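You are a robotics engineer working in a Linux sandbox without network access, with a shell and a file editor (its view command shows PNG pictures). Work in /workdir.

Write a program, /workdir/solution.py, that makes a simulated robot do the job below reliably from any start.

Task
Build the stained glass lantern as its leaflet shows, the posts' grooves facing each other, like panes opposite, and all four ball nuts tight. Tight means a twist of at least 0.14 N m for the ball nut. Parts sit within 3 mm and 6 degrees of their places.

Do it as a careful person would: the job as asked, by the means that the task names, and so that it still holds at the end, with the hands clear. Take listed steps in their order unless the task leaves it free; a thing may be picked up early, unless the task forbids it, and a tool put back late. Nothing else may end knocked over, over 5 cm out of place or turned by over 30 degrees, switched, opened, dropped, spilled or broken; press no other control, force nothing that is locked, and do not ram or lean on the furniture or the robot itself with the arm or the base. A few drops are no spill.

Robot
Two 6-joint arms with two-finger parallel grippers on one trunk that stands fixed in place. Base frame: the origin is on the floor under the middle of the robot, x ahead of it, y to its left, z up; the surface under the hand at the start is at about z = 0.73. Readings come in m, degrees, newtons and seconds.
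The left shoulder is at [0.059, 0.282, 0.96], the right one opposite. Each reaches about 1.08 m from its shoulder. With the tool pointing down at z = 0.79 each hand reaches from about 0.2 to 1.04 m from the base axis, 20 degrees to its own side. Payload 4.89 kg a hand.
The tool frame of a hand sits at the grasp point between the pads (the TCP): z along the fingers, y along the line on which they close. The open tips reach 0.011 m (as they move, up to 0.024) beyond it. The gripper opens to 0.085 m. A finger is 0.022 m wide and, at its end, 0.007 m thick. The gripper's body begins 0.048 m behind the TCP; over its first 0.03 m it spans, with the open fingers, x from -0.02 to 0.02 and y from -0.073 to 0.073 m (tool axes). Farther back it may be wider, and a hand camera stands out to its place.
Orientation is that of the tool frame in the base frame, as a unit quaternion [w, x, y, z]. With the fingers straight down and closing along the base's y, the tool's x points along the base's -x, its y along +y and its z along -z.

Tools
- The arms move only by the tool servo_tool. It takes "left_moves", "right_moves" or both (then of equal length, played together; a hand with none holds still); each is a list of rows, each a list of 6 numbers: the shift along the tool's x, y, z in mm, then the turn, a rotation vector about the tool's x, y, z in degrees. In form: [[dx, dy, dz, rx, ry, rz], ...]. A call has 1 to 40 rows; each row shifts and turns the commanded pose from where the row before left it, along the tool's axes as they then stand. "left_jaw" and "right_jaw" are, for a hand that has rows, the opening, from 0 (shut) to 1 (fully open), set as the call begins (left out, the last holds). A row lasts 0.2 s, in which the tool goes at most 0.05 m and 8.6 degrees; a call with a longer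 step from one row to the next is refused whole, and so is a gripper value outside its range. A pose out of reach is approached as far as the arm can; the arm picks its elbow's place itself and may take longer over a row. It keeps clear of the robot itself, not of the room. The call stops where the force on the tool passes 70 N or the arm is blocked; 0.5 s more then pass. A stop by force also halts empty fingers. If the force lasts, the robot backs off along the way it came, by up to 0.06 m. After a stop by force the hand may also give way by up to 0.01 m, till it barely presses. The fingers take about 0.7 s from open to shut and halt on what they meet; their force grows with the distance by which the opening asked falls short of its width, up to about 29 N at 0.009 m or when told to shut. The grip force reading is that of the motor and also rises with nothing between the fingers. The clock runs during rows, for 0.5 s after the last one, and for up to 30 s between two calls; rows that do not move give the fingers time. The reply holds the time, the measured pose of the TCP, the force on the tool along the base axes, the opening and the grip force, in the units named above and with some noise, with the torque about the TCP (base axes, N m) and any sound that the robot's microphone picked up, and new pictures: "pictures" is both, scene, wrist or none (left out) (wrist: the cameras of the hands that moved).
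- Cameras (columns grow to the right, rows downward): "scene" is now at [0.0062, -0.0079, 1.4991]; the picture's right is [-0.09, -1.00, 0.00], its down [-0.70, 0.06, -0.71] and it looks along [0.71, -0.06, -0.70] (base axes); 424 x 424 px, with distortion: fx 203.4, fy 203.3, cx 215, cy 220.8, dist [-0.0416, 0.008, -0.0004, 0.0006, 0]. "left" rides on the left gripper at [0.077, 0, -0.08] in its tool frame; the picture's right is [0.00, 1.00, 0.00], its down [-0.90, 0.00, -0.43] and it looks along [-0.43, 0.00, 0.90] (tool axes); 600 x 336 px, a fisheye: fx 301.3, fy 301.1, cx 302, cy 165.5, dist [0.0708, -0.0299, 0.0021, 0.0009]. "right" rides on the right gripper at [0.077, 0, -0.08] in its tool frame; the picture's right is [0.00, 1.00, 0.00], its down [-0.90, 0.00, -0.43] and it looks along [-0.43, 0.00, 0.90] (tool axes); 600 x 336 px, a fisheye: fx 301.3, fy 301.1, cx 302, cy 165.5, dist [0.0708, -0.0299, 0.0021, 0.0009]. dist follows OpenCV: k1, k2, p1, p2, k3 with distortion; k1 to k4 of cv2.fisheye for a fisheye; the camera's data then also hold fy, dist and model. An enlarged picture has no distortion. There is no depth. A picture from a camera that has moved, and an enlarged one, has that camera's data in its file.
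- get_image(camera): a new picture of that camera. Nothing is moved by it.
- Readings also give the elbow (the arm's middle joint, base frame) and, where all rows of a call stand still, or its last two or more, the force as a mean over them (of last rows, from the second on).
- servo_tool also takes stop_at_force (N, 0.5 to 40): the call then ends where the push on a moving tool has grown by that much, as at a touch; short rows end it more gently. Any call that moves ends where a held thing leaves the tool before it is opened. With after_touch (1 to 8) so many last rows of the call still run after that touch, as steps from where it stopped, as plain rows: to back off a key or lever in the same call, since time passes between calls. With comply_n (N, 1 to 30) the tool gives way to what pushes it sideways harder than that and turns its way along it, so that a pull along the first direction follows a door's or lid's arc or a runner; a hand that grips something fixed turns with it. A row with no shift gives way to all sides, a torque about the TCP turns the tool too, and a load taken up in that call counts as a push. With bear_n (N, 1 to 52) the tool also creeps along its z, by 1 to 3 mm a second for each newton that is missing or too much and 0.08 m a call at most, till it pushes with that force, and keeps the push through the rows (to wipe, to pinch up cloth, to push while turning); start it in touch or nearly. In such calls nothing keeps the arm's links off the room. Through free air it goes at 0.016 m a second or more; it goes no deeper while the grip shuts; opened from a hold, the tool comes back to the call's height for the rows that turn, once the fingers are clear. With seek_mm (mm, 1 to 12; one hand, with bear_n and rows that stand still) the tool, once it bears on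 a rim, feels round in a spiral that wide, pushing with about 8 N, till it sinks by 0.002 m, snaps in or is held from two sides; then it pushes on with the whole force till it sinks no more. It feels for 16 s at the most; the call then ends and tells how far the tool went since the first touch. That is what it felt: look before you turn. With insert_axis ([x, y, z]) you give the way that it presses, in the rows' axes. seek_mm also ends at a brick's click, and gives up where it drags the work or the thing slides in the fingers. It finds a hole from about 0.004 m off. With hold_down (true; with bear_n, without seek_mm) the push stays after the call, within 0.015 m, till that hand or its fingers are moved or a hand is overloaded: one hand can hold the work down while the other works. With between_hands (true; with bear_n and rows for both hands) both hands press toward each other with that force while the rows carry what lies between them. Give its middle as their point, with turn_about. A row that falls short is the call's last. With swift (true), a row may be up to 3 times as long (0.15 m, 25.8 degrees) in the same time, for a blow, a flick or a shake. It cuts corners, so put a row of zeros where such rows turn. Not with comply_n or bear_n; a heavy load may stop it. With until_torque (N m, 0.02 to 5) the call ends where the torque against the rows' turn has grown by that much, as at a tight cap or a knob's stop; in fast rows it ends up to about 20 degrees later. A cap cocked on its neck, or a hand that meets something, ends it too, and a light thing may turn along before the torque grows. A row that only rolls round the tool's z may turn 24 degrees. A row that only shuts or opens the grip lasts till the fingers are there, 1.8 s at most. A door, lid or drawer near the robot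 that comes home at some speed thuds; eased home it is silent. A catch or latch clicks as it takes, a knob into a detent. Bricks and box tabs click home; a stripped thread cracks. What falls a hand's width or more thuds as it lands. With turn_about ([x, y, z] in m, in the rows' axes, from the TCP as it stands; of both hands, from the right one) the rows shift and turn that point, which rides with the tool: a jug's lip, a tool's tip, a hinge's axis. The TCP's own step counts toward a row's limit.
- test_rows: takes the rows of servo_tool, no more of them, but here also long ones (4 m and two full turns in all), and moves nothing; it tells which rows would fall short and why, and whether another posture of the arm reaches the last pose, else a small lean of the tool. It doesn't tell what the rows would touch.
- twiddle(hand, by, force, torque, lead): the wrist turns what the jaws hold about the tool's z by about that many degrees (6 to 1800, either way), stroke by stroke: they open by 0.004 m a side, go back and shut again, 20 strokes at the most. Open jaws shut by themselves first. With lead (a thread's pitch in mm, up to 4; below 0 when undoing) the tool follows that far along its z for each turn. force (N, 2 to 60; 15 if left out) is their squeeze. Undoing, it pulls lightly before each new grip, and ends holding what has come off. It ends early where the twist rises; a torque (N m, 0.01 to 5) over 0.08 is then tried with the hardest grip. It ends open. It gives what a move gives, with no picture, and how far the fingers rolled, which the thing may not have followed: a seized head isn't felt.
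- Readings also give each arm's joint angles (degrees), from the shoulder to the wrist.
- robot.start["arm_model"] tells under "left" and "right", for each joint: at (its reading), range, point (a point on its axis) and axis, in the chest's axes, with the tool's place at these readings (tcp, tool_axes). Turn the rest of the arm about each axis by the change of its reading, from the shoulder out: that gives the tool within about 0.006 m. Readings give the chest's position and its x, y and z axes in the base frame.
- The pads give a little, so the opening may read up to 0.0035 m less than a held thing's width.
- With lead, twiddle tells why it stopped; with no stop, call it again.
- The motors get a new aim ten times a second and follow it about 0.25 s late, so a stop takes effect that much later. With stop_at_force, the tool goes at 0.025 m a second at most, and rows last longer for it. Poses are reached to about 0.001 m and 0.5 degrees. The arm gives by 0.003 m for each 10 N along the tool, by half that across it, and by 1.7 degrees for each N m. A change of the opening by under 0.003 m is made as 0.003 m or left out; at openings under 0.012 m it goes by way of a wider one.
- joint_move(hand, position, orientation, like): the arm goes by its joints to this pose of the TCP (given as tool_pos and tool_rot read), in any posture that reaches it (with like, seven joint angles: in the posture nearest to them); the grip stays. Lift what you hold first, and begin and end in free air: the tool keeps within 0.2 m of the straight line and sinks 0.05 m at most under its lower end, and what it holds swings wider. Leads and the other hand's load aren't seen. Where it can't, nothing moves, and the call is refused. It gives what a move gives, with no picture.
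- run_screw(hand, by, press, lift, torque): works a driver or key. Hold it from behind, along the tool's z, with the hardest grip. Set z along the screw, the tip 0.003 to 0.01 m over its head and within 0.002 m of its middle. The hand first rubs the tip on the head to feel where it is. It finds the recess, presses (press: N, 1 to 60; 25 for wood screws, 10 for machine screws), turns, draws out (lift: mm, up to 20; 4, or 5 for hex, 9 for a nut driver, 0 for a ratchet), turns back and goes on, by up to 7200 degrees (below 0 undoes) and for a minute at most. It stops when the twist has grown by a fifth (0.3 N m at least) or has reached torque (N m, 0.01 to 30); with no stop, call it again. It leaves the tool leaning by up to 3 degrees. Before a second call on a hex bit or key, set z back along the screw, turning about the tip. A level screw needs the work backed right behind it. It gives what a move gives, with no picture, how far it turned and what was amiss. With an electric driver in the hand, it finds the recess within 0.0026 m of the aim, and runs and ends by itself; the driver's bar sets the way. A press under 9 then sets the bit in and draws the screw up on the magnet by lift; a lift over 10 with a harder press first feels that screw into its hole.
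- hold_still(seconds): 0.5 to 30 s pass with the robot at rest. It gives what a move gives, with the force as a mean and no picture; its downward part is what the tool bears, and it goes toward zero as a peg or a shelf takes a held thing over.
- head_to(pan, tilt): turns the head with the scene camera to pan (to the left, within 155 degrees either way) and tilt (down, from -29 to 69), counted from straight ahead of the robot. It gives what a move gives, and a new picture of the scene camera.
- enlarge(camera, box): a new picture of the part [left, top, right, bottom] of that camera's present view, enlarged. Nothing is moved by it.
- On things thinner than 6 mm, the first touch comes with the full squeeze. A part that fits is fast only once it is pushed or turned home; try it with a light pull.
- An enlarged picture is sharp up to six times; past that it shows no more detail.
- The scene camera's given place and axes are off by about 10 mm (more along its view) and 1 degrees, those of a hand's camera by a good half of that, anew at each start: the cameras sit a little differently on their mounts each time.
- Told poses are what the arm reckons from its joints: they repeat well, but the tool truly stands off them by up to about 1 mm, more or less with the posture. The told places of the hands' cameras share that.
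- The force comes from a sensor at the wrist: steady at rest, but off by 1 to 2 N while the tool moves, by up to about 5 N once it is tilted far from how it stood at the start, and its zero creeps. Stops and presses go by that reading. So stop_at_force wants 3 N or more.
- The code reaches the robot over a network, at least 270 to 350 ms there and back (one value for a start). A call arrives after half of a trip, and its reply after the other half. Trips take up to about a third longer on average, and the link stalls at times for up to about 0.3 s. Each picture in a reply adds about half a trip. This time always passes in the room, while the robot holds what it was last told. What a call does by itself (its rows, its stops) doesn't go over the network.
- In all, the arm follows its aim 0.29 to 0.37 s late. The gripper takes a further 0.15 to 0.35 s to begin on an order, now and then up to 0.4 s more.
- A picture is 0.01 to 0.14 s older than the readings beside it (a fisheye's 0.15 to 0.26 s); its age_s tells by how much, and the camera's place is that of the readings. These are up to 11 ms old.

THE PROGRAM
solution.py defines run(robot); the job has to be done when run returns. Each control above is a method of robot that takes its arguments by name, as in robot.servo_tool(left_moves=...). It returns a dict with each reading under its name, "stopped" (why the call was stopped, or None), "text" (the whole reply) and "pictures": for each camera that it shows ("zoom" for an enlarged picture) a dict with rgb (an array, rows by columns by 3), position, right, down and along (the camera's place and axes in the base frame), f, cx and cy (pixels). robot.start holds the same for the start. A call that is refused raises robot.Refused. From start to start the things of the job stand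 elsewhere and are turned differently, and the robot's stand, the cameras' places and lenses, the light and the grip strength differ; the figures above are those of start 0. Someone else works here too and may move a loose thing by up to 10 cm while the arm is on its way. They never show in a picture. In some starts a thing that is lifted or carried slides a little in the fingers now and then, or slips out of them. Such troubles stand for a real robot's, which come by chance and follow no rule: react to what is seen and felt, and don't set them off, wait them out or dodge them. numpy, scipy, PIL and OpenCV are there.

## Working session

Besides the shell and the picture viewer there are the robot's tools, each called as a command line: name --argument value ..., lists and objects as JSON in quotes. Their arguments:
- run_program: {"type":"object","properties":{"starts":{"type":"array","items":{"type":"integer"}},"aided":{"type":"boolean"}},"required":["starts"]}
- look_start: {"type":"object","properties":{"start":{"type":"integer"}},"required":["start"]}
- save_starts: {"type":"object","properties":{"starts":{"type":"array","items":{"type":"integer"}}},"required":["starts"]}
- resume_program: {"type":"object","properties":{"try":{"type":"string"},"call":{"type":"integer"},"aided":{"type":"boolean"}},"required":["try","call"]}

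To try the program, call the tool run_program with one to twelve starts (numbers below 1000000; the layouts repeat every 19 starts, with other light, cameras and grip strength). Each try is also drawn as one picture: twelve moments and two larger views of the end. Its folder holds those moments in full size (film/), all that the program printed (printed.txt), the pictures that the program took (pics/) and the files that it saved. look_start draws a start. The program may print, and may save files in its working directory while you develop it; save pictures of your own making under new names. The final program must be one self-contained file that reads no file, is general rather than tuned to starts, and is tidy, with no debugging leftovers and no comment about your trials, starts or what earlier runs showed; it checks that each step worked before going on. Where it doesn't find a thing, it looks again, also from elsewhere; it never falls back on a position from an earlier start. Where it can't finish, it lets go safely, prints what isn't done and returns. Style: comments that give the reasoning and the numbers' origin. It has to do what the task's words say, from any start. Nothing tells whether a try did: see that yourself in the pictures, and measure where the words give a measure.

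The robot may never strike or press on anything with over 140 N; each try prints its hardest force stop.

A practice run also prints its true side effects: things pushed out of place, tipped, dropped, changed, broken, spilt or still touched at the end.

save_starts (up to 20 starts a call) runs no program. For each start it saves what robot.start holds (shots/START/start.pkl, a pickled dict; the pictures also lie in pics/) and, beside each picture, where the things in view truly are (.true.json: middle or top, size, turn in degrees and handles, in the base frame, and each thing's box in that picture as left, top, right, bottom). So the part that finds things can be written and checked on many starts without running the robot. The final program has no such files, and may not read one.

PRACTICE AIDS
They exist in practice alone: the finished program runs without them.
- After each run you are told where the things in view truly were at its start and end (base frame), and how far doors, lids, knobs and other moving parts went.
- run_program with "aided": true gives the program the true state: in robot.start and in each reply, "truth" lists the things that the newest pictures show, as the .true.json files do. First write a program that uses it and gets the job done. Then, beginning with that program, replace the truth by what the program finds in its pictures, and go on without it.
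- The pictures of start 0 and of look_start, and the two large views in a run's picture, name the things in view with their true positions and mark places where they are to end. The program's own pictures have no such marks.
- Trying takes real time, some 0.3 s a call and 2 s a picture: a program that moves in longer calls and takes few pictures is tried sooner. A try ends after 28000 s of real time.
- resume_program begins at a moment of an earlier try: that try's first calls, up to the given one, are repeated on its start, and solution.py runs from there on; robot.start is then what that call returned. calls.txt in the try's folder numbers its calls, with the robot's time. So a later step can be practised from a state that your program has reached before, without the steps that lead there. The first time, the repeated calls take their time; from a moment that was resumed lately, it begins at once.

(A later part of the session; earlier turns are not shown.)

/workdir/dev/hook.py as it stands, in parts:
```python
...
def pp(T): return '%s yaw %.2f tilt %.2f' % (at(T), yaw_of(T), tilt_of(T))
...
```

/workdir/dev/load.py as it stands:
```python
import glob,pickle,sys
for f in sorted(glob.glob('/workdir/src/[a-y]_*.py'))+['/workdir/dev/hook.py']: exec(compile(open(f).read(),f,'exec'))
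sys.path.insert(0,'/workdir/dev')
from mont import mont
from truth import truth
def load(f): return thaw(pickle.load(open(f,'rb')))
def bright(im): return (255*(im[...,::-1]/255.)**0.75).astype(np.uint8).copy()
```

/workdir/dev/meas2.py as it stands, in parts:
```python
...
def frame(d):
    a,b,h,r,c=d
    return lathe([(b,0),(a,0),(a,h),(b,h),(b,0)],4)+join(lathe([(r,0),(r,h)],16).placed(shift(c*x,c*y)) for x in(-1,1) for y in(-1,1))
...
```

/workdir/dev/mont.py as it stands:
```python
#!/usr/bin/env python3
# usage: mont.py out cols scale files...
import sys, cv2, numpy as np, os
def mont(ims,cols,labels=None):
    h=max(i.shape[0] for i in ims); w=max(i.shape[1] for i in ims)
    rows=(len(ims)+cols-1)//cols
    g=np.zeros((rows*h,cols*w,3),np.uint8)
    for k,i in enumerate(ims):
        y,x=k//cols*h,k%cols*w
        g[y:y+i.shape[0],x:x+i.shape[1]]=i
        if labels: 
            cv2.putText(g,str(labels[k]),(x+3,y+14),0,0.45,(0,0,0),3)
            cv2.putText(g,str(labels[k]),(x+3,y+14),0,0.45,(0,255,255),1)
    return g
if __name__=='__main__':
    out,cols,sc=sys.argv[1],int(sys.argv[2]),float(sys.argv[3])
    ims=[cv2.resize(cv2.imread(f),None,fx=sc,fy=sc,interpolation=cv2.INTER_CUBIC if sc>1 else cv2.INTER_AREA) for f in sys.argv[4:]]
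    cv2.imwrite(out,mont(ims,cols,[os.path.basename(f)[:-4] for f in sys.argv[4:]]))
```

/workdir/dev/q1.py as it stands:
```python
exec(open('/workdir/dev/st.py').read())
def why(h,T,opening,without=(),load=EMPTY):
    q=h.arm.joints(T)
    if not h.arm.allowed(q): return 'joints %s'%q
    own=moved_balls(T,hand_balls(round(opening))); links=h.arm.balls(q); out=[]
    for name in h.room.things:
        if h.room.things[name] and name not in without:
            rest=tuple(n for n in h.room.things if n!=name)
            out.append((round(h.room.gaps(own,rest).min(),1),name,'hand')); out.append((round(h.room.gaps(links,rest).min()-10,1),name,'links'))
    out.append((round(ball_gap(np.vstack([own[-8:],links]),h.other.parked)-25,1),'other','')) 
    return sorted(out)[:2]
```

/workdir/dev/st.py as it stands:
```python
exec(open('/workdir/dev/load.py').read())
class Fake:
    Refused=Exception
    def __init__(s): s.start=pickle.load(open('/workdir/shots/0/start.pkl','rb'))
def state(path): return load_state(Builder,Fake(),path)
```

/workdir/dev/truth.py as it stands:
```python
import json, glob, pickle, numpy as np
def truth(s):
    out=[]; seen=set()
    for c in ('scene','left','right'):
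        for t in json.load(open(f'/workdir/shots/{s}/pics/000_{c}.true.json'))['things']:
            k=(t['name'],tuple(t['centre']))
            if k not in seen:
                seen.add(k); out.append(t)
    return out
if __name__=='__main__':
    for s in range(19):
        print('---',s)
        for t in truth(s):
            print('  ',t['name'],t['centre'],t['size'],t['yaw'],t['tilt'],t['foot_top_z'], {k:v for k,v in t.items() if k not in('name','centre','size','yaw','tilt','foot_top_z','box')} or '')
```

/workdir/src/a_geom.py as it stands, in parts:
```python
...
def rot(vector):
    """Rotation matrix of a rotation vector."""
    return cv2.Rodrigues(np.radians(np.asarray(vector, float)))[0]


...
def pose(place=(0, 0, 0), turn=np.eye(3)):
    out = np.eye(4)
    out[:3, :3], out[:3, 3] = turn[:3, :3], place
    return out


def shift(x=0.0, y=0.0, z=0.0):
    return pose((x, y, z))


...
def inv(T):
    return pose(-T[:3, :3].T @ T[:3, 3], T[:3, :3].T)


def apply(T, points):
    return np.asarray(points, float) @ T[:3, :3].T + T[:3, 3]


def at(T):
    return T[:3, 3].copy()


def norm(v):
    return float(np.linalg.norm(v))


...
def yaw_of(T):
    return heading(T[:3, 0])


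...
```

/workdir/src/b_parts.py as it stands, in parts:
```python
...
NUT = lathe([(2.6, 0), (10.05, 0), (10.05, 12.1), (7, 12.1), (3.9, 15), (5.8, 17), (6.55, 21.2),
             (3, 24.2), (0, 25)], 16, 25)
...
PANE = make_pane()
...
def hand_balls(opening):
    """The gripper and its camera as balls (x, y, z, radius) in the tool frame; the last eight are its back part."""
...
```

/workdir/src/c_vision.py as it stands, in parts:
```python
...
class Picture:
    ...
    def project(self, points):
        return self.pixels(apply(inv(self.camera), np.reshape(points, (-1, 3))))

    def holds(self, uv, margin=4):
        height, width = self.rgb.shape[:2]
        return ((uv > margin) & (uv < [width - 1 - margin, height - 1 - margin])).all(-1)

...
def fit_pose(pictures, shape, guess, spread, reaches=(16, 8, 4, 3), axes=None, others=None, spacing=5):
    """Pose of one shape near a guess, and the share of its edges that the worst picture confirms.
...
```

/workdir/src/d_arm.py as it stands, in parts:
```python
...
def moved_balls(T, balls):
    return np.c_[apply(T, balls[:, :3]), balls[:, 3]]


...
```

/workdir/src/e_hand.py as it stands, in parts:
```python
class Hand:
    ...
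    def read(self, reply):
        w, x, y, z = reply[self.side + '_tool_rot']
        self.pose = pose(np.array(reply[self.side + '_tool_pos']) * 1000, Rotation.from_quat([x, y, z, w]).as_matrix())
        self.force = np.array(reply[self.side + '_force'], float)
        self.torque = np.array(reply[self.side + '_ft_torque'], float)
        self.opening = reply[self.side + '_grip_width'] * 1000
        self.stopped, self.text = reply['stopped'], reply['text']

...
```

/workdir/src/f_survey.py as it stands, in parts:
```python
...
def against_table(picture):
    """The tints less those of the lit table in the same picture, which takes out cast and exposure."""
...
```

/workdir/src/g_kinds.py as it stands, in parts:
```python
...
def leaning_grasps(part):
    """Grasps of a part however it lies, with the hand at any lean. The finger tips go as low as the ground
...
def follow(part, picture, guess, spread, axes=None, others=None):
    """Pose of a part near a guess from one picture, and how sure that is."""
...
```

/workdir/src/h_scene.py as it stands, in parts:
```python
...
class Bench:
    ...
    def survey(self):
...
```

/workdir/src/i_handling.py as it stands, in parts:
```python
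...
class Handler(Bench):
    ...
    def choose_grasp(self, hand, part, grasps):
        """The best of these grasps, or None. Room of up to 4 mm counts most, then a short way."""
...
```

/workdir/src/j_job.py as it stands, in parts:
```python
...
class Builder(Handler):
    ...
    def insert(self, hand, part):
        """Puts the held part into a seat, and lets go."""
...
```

```bash
cd /workdir && A=runs/018_start19/ov; python dev/mont.py view/a.jpg 3 0.6 $(ls $A/*_nut4* | sed -n '1,3p'); cat > dev/n6.py <<'E'
exec(open('/workdir/dev/q1.py').read())
b=state('runs/018_start19/state/nut3.pkl')
T,h=b.room.things['tray'][0]; print(pp(T),h,b.right.table)
p=b.nuts[3]; p.pose=pose((928.7,-232.3,740.5),rot(Z*-35)@rot(Y*90)); 
part,pics,o=load(sorted(glob.glob('runs/018_start19/data/*m_nut4*'))[1]); p.pose=part.pose
print(apply(inv(T),apply(p.pose,[(0,0,0),(0,0,25)])))
g=b.choose_grasp(b.right,p,leaning_grasps(p)); G=p.pose@g.pose; print(g[1:],pp(G)); B=moved_balls(G,hand_balls(34)); B=B[B[:,3]<1]; print(apply(inv(T),B[:,:3]))
E
python dev/n6.py
```

```text
[ 776.89 -228.84  735.5 ] yaw 177.53 tilt 0.08 [135.  104.5   5. ] 731.4639895739809
[[-152.25   -2.82    4.04]
 [-138.75   18.21    4.93]]
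(20, np.float64(5.641090782551998), 3.5) [ 924.49 -243.17  762.84] yaw -127.73 tilt 157.29
[[-141.62  -17.2    12.28]
 [-136.6   -20.45   12.89]
 [-130.9    -2.06    4.8 ]
 [-125.89   -5.3     5.42]
 [-170.84    1.72    8.71]
 [-175.85    4.96    8.1 ]
 [-160.13   16.86    1.24]
 [-165.14   20.1     0.63]]
```

View /workdir/view/a.jpg

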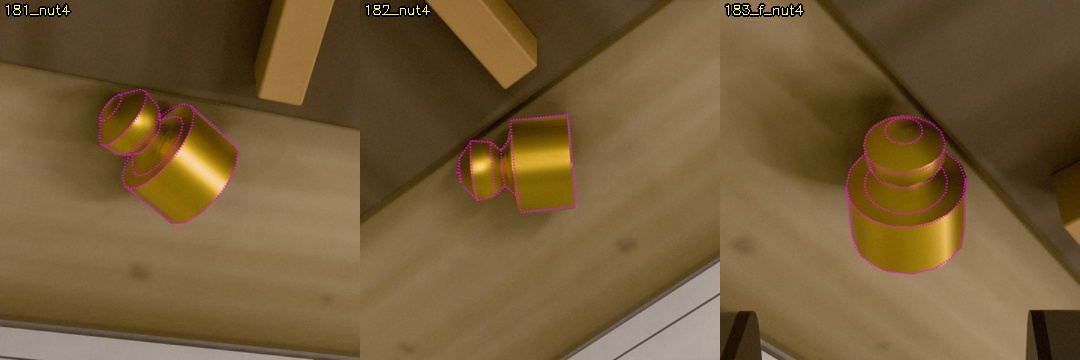

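```bash
cd /workdir && cat > dev/n7.py <<'E'
exec(open('/workdir/dev/q1.py').read())
ims=[]
for s in (19,24):
  b=state(f'runs/018_start{s}/state/survey.pkl')
  T,h=b.room.things['tray'][0]
  F=b.frame.pose; print(at(inv(T)@F),yaw_of(inv(T)@F))
  for z in (5,):
    xs=np.arange(-160,160,0.6); ys=np.arange(-130,130,0.6)
    G=apply(T,np.stack(np.meshgrid(xs,ys,[z],indexing='xy'),-1).reshape(-1,3))
    p=max([p for p in b.overview.pictures if p.hand is b.right],key=lambda p:p.holds(p.project(G)).mean())
    u,v=p.project(G).T.reshape(2,len(ys),len(xs)).astype(np.float32)
    ims.append(cv2.remap(bright(p.rgb),u,v,cv2.INTER_LINEAR))
cv2.imwrite('view/b.jpg',mont(ims,2))
E
python dev/n7.py; ls runs/018_start24/film; python dev/mont.py view/a.jpg 2 0.9 runs/018_start24/film/{09,10}*.* 
```

```text
[-61.56 -37.5   19.54] -92.53033276913668
[61.82 38.78 20.01] -0.02480167989923917
00_0s.png
01_54s.png
02_121s.png
03_204s.png
04_318s.png
05_498s.png
06_763s.png
07_950s.png
08_1172s.png
09_1487s.png
10_1932s.png
11_2379s.png
```

View /workdir/view/b.jpg

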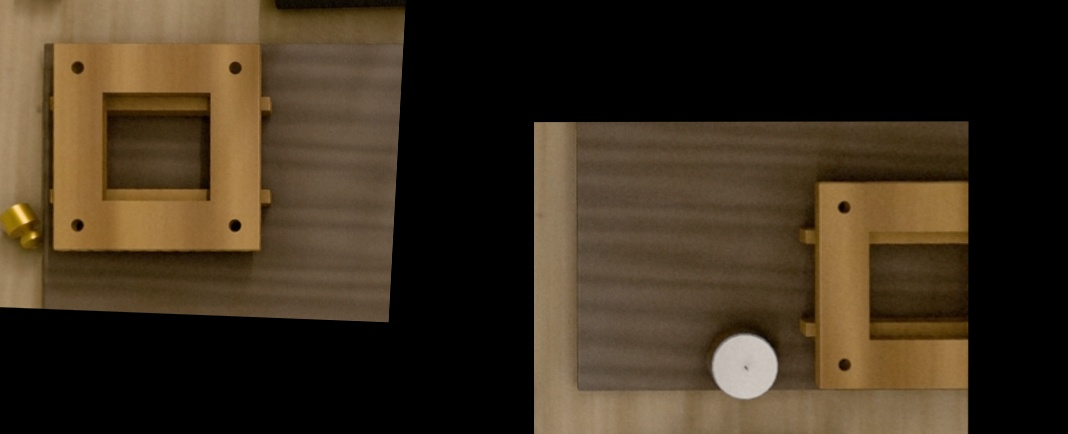

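```bash
cd /workdir && python -c "
import sys; sys.path.insert(0,'dev')
from truth import truth
print([ (t['foot_top_z'],t['tilt']) for s in range(19) for t in truth(s) if 'frame' in t['name']][:6])"; tail -7 runs/018_start22/log.txt | cut -c1-170; grep -E "short|close_on|slid" runs/016_start3/log.txt | head -3 | cut -c1-170; echo; awk '/##### pane/{f=1} f' runs/018_start29/log.txt | grep -vE "^ (sink|aim|lantern|held|short|follow|sits)|^==" | cut -c1-125 | tail -32
```

```text
[([0.752, 0.76], 0), ([0.752, 0.76], 0), ([0.752, 0.76], 0), ([0.752, 0.76], 0), ([0.752, 0.76], 0), ([0.752, 0.76], 0)]
== state survey call 45
 lantern q 0.92 [ 0.   -0.17 -0.2 ] [ 0.06 -0.01 -0.04]
 lantern q 0.99 [0.15 0.02 0.19] [-0.08 -0.02  0.04]
 follow base q 0.99 [0.15 0.02 0.19] [-0.08 -0.02  0.04]
 short -0.2 (55, 0, 4) False
!! close_on the fingers missed the base
END the fingers missed the base
 close_on #59 base tool [839.4 -20.7 772.1] yaw 85.22 tilt 179.74 held [-0.89  0.   -0.12] F [-4.8 -0.8  5.1] T [-130. -110.  210.] open 54.0 
 slid [-64.01  11.29  -0.  ] F [ 1.2 -1.9  0.4] T [ 50.  80. 120.] open 54.0 
 close_on #77 dish tool [ 715.4 -311.6  762.1] yaw -89.21 tilt 163.98 held [-0.62  0.    0.36] F [-0.2  0.  -0.2] T [-30. -10.   0.] open 44.4 

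measure pane 4 [443.04 120.81 773.81] yaw 50.27 tilt 128.40 q 0.24 moved [  7.43 -21.42  35.81] 0.7s
 spot pane 4 [435.61 142.23 738.  ] yaw 52.00 tilt 90.00
measure pane 4 [457.27 125.8  769.67] yaw 50.43 tilt 144.35 q 0.31 moved [ 21.66 -16.43  31.67] 0.7s
 spot pane 4 [435.61 142.23 738.  ] yaw 52.00 tilt 90.00
measure pane 4 [435.96 140.87 726.02] yaw 51.33 tilt 89.22 q 0.38 moved [  0.35  -1.37 -11.98] 0.7s
TROUBLE pane 4 the pane 4 was not recognised [476.4 117.6 929.7] yaw 122.10 tilt 177.80
##### pane 4
measure pane 4 [447.7  124.56 773.26] yaw 35.13 tilt 133.12 q 0.27 moved [ 12.09 -17.67  35.26] 0.8s
measure pane 4 [446.54 134.65 766.13] yaw 50.95 tilt 124.46 q 0.47 moved [10.93 -7.58 28.13] 0.8s
 spot pane 4 [435.61 142.23 738.  ] yaw 52.00 tilt 90.00
measure pane 4 [446.49 135.17 748.67] yaw 53.69 tilt 117.39 q 0.31 moved [10.88 -7.06 10.67] 0.8s
 spot pane 4 [435.61 142.23 738.  ] yaw 52.00 tilt 90.00
measure pane 4 [457.09 125.71 769.52] yaw 50.69 tilt 144.42 q 0.28 moved [ 21.48 -16.53  31.52] 0.8s
 spot pane 4 [435.61 142.23 738.  ] yaw 52.00 tilt 90.00
measure pane 4 [456.25 148.23 754.48] yaw 46.71 tilt 127.61 q 0.37 moved [20.64  5.99 16.48] 0.8s
TROUBLE pane 4 the pane 4 was not recognised [476.3 118.2 929.7] yaw 122.10 tilt 178.15
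##### pane 4
measure pane 4 [447.66 124.35 771.94] yaw 35.35 tilt 133.03 q 0.28 moved [ 12.05 -17.88  33.94] 1.1s
measure pane 4 [446.68 134.76 767.03] yaw 50.97 tilt 124.55 q 0.46 moved [11.07 -7.48 29.03] 0.8s
 spot pane 4 [435.61 142.23 738.  ] yaw 52.00 tilt 90.00
measure pane 4 [436.58 132.91 778.  ] yaw 53.50 tilt 121.72 q 0.35 moved [ 0.97 -9.32 40.  ] 0.8s
 spot pane 4 [435.61 142.23 738.  ] yaw 52.00 tilt 90.00
measure pane 4 [456.18 123.6  767.8 ] yaw 50.55 tilt 144.20 q 0.29 moved [ 20.57 -18.63  29.8 ] 0.9s
 spot pane 4 [437.61 142.23 738.  ] yaw 52.00 tilt 90.00
measure pane 4 [435.54 140.46 725.11] yaw 51.23 tilt 89.37 q 0.34 moved [ -2.07  -1.77 -12.89] 0.7s
TROUBLE pane 4 the pane 4 was not recognised [478.3 117.9 929.5] yaw 121.85 tilt 177.80
##### pane 4
measure pane 4 [449.18 124.33 771.87] yaw 34.53 tilt 134.82 q 0.27 moved [ 11.56 -17.9   33.87] 1.0s
measure pane 4 [445.8  133.52 765.57] yaw 51.97 tilt 124.39 q 0.58 moved [ 8.19 -8.72 27.57] 0.8s
!! close_on the pane 4 is no longer where it was
TROUBLE pane 4 the pane 4 is no longer where it was [480.3 104.5 790.1] yaw 142.29 tilt 175.87
END the pane 4 could not be built in
```

```bash
cd /workdir && A=runs/018_start29/ov; awk '/##### pane/{f=1} f' runs/018_start29/log.txt | grep -B12 -m1 "TROUBLE pane" | cut -c1-150;  python dev/mont.py view/a.jpg 4 0.5 $(ls $A/*_pane4* | tail -7) $(ls $A/*spot* | tail -1)
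```

```text
 sink #425 to 104.0 [  0.06  -0.21 103.98] [-0.03 -0.02 -0.07] F [ 0.1 -1.3 -0.5] T [130.  20.  20.] open 4.3 
 sink #430 to 5.0 [ 0.27 -0.99  5.08] [-0.03 -0.02 -0.07] F [ 0.2 -1.2 -0.7] T [140.   0.  40.] open 4.3 
 sink #431 to -4.0 [-0.27 -0.82  0.18] [ 0.05  0.06 -0.07] F [ 0.4 -1.1  1. ] T [170.  10.  30.] open 4.3 STOP
 lantern q 0.85 [-0.32  0.21 -0.21] [ 0.02 -0.15  0.11]
 follow pane 3 q 0.78 [-0.87  0.16  0.71] [-0.39  0.19 -0.37]
 sits pane 3 q 0.78 [-0.19 -0.86  0.71] [-0.2  -0.38 -0.37]
== state pane 3 call 435
##### pane 4
measure pane 4 [732.49 131.51 740.04] yaw -4.44 tilt 0.22 q 0.80 moved [0.98 1.15 1.19] 0.5s
 follow pane 4 q 0.88 [-0.38 -0.05  0.02] [-0.01 -0.2  -0.23]
 short 0.2 (3.6, 0, 4) False
 close_on #447 pane 4 tool [731.6 132.  844.1] yaw 175.30 tilt 179.74 held [0.06 0.   0.28] F [ 0.  -1.3  0.2] T [150. -20.  40.] open 4.3 
TROUBLE pane 4 it slipped out of the fingers [731.3 132.1 884.1] yaw 175.30 tilt 179.74
```

View /workdir/view/a.jpg

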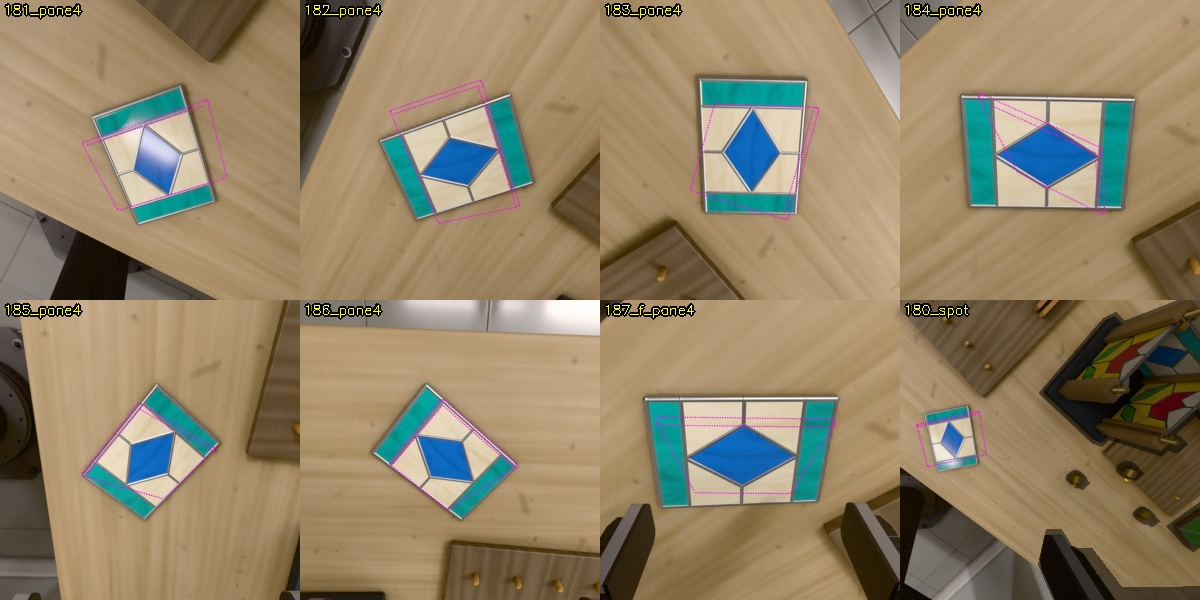

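```bash
cd /workdir && awk '/TROUBLE pane 4 it slipped/{f=1} f' runs/018_start29/log.txt | head -22 | cut -c1-130; A=runs/018_start29/ov; ls $A | awk '/h_pane3/{f=1} f' | tr '\n' ' ' | cut -c1-500; grep -E "^ ?(44[7-9]|45[0-9]) " runs/018_start29/calls.txt | cut -c1-150 | head -5
```

```text
TROUBLE pane 4 it slipped out of the fingers [731.3 132.1 884.1] yaw 175.30 tilt 179.74
##### pane 4
 spot pane 4 False
 spot pane 4 False
TROUBLE pane 4 the left hand has no clear way [ 729.6  124.6 1038.1] yaw -79.85 tilt 174.29
##### pane 4
measure pane 4 [732.1  135.55 780.31] yaw -4.69 tilt 2.34 q 0.50 moved [0.67 3.87 0.25] 0.3s
 follow pane 4 q 0.50 [ 0.14  2.66 -0.18] [-1.28  0.17  0.45]
 short 0.3 (77.0, np.float64(31.637764303193077), np.float64(4.5)) False
 close_on #470 pane 4 tool [732.2 137.1 848.1] yaw -94.51 tilt 133.92 held [-0.4   0.    0.58] F [-0.8 -3.  -1.2] T [70.  0. 70.] 
 held pane 4 q 0.58 [0.07 0.8  0.8 ] [ 0.29 -0.47 -0.3 ] open 77.2
 lower #477 [419.84  37.3  744.96] yaw 140.53 tilt 90.19 tool [445.41  68.32 748.42] yaw -129.61 tilt 137.80
measure pane 4 [461.18 143.23 762.66] yaw 55.89 tilt 131.18 q 0.27 moved [ 41.35 105.92  17.7 ] 0.8s
measure pane 4 [444.44 132.79 764.09] yaw 51.15 tilt 123.99 q 0.48 moved [24.6  95.48 19.14] 0.8s
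 spot pane 4 [433.61 142.23 738.  ] yaw 52.00 tilt 90.00
measure pane 4 [448.3  126.26 770.25] yaw 37.41 tilt 131.93 q 0.27 moved [ 14.69 -15.97  32.25] 0.8s
 spot pane 4 [435.61 142.23 738.  ] yaw 52.00 tilt 90.00
measure pane 4 [436.45 143.21 734.46] yaw 50.74 tilt 89.22 q 0.30 moved [ 0.84  0.97 -3.54] 0.8s
 spot pane 4 [435.61 142.23 738.  ] yaw 52.00 tilt 90.00
measure pane 4 [435.74 140.7  725.97] yaw 51.28 tilt 89.38 q 0.38 moved [  0.13  -1.53 -12.03] 0.8s
TROUBLE pane 4 the pane 4 was not recognised [476.  117.8 929.7] yaw 121.69 tilt 178.31
##### pane 4
102_h_pane3.jpg 103_lantern.jpg 104_h_pane3.jpg 105_lantern.jpg 106_lantern.jpg 107_f_pane3.jpg 108_pane4.jpg 109_pane4.jpg 110_f_pane4.jpg 111_spot.jpg 112_spot.jpg 113_spot.jpg 114_spot.jpg 115_pane4.jpg 116_pane4.jpg 117_f_pane4.jpg 118_h_pane4.jpg 119_pane4.jpg 120_pane4.jpg 121_pane4.jpg 122_pane4.jpg 123_spot.jpg 124_spot.jpg 125_pane4.jpg 126_pane4.jpg 127_spot.jpg 128_spot.jpg 129_pane4.jpg 130_pane4.jpg 131_spot.jpg 132_spot.jpg 133_pane4.jpg 134_pane4.jpg 135_pane4.jpg 136_pane4.jpg 13
447 962.3 s servo_tool
448 964.8 s servo_tool
449 966.8 s servo_tool
450 968.4 s servo_tool
451 970.9 s servo_tool
```

```bash
cd /workdir && A=runs/018_start29/ov; python dev/mont.py view/a.jpg 3 0.66 $A/{110,111,113,115,116,118}_*
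```

```text
(no output)
```

View /workdir/view/a.jpg

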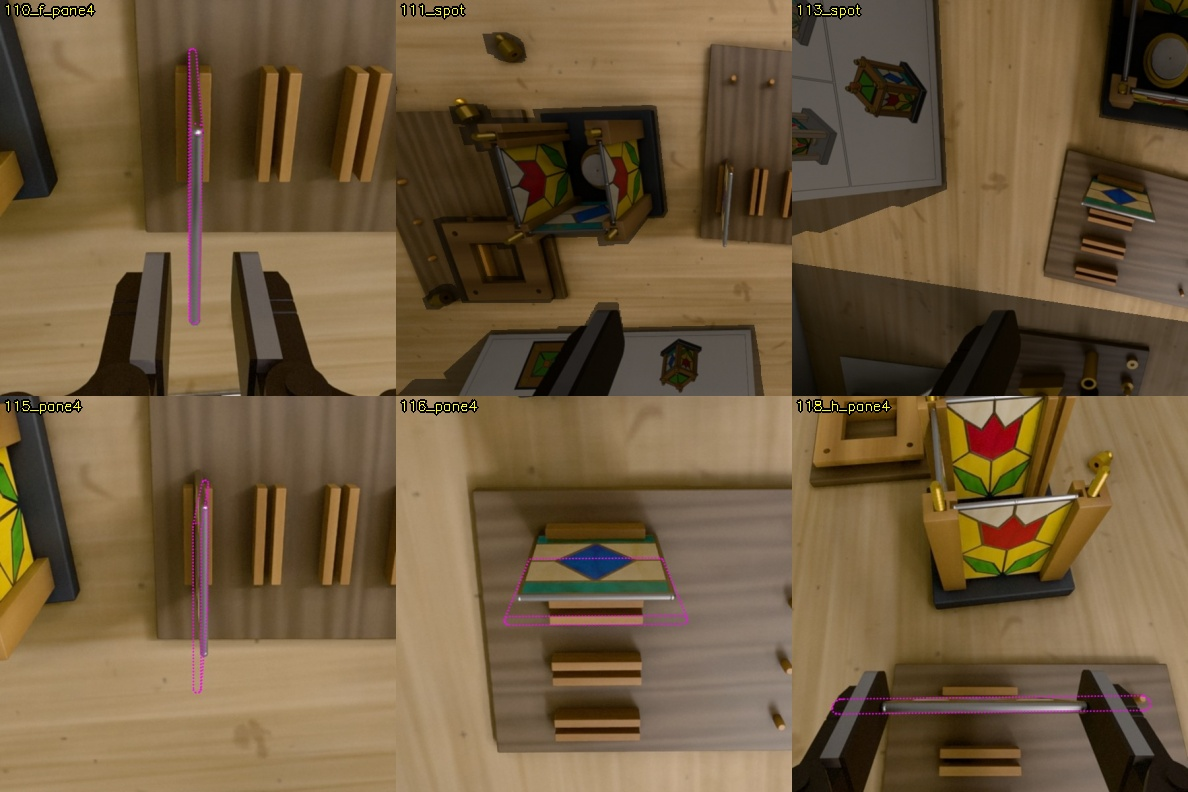

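```bash
cd /workdir && cat > dev/n8.py <<'E'
exec(open('/workdir/dev/load.py').read())
from multiprocessing import Pool
cv2.setNumThreads(0)
for f in sorted(glob.glob('runs/018_start29/data/*m_pane4*'))[-9::3]:
    part,pics,o=load(f)
    T=pose((479,108,732),rot(Z*141)@rot(X*90))@shift(z=-54)
    T,q=max((fit_pose(pics,PANE,shift(x,y)@T,(5,2,5,2,5,2),(30,16,8,4,3),T@shift(z=54)) for x in(-5,0,5) for y in (-5,0,5)),key=lambda r:r[1])
    for p in pics:
        uv=p.project(apply(T,[(x,0,54+z) for x in(-28,28) for z in (-22,22)])).astype(int)
        print(q,pp(T),against_table(p)[uv[:,1],uv[:,0]].mean(0))
def one(f):
    part,pic,guess,others=load(f)
    sp=(0.7,0.7,1.5,1,1,1.5) if guess[2,3]>800 else (1,1,0.3,0.3,0.3,0.7)
    T0,q0=follow(part,pic,guess,sp,None,others)
    p=copy(pic);p.plain=True
    T1,q1=fit_pose([p],NUT,guess,sp,(20,10,5,3),None,others)
    T2,q2=fit_pose([pic],NUT,guess,sp,(20,10,5,3),None,others)
    return guess[2,3]>800,q0,q1,q2,norm(at(T1)-at(T0)),norm(at(T2)-at(T0))
R=np.array(Pool(8).map(one,sorted(glob.glob('runs/018_*/data/*f_nut*'))))
print(R[R[:,0]==1]); print(np.percentile(R[R[:,0]==0],[0,5,25,50,75,95,100],axis=0))
E
python dev/n8.py 2>&1 | cut -c1-120
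```

```text
0.7731092572212219 [446.59  65.81 726.72] yaw 141.39 tilt 88.86 [-0.08 -0.09  0.33]
0.7731092572212219 [446.59  65.81 726.72] yaw 141.39 tilt 88.86 [-0.08 -0.09  0.31]
0.8489795923233032 [444.45  66.39 732.55] yaw 141.37 tilt 90.23 [-0.08 -0.1   0.35]
0.8489795923233032 [444.45  66.39 732.55] yaw 141.37 tilt 90.23 [-0.08 -0.1   0.33]
0.8298755288124084 [444.29  66.71 731.48] yaw 141.14 tilt 90.52 [-0.08 -0.11  0.35]
0.8298755288124084 [444.29  66.71 731.48] yaw 141.14 tilt 90.52 [-0.08 -0.1   0.34]
[[1.   0.74 0.85 0.67 0.8  0.42]
 [1.   0.77 0.85 0.67 0.74 0.57]
 [1.   0.73 0.87 0.7  1.21 1.02]
 [1.   0.8  0.86 0.67 0.24 0.47]
 [1.   0.71 0.87 0.66 1.15 0.62]
 [1.   0.74 0.83 0.73 0.37 0.82]
 [1.   0.69 0.88 0.69 0.73 0.45]
 [1.   0.83 0.94 0.71 0.55 0.28]
 [1.   0.69 0.86 0.71 0.38 0.64]
 [1.   0.74 0.87 0.68 1.32 0.93]
 [1.   0.76 0.87 0.69 1.21 0.81]
 [1.   0.74 0.9  0.7  0.84 0.27]
 [1.   0.62 0.38 0.29 1.73 0.49]
 [1.   0.66 0.88 0.66 1.56 1.1 ]
 [1.   0.13 0.2  0.23 0.13 0.77]
 [1.   0.11 0.16 0.19 1.14 1.41]
 [1.   0.11 0.19 0.2  1.01 1.45]
 [1.   0.72 0.89 0.69 1.32 1.07]]
[[ 0.   -0.    0.15  0.1   0.09  0.08]
 [ 0.    0.64  0.43  0.34  0.1   0.1 ]
 [ 0.    0.77  0.58  0.42  0.17  0.17]
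 [ 0.    0.83  0.72  0.6   0.28  0.43]
 [ 0.    0.89  0.83  0.65  0.45  0.78]
 [ 0.    0.93  0.89  0.73  1.25  1.51]
 [ 0.    0.95  0.9   0.76  2.56  2.07]]
```

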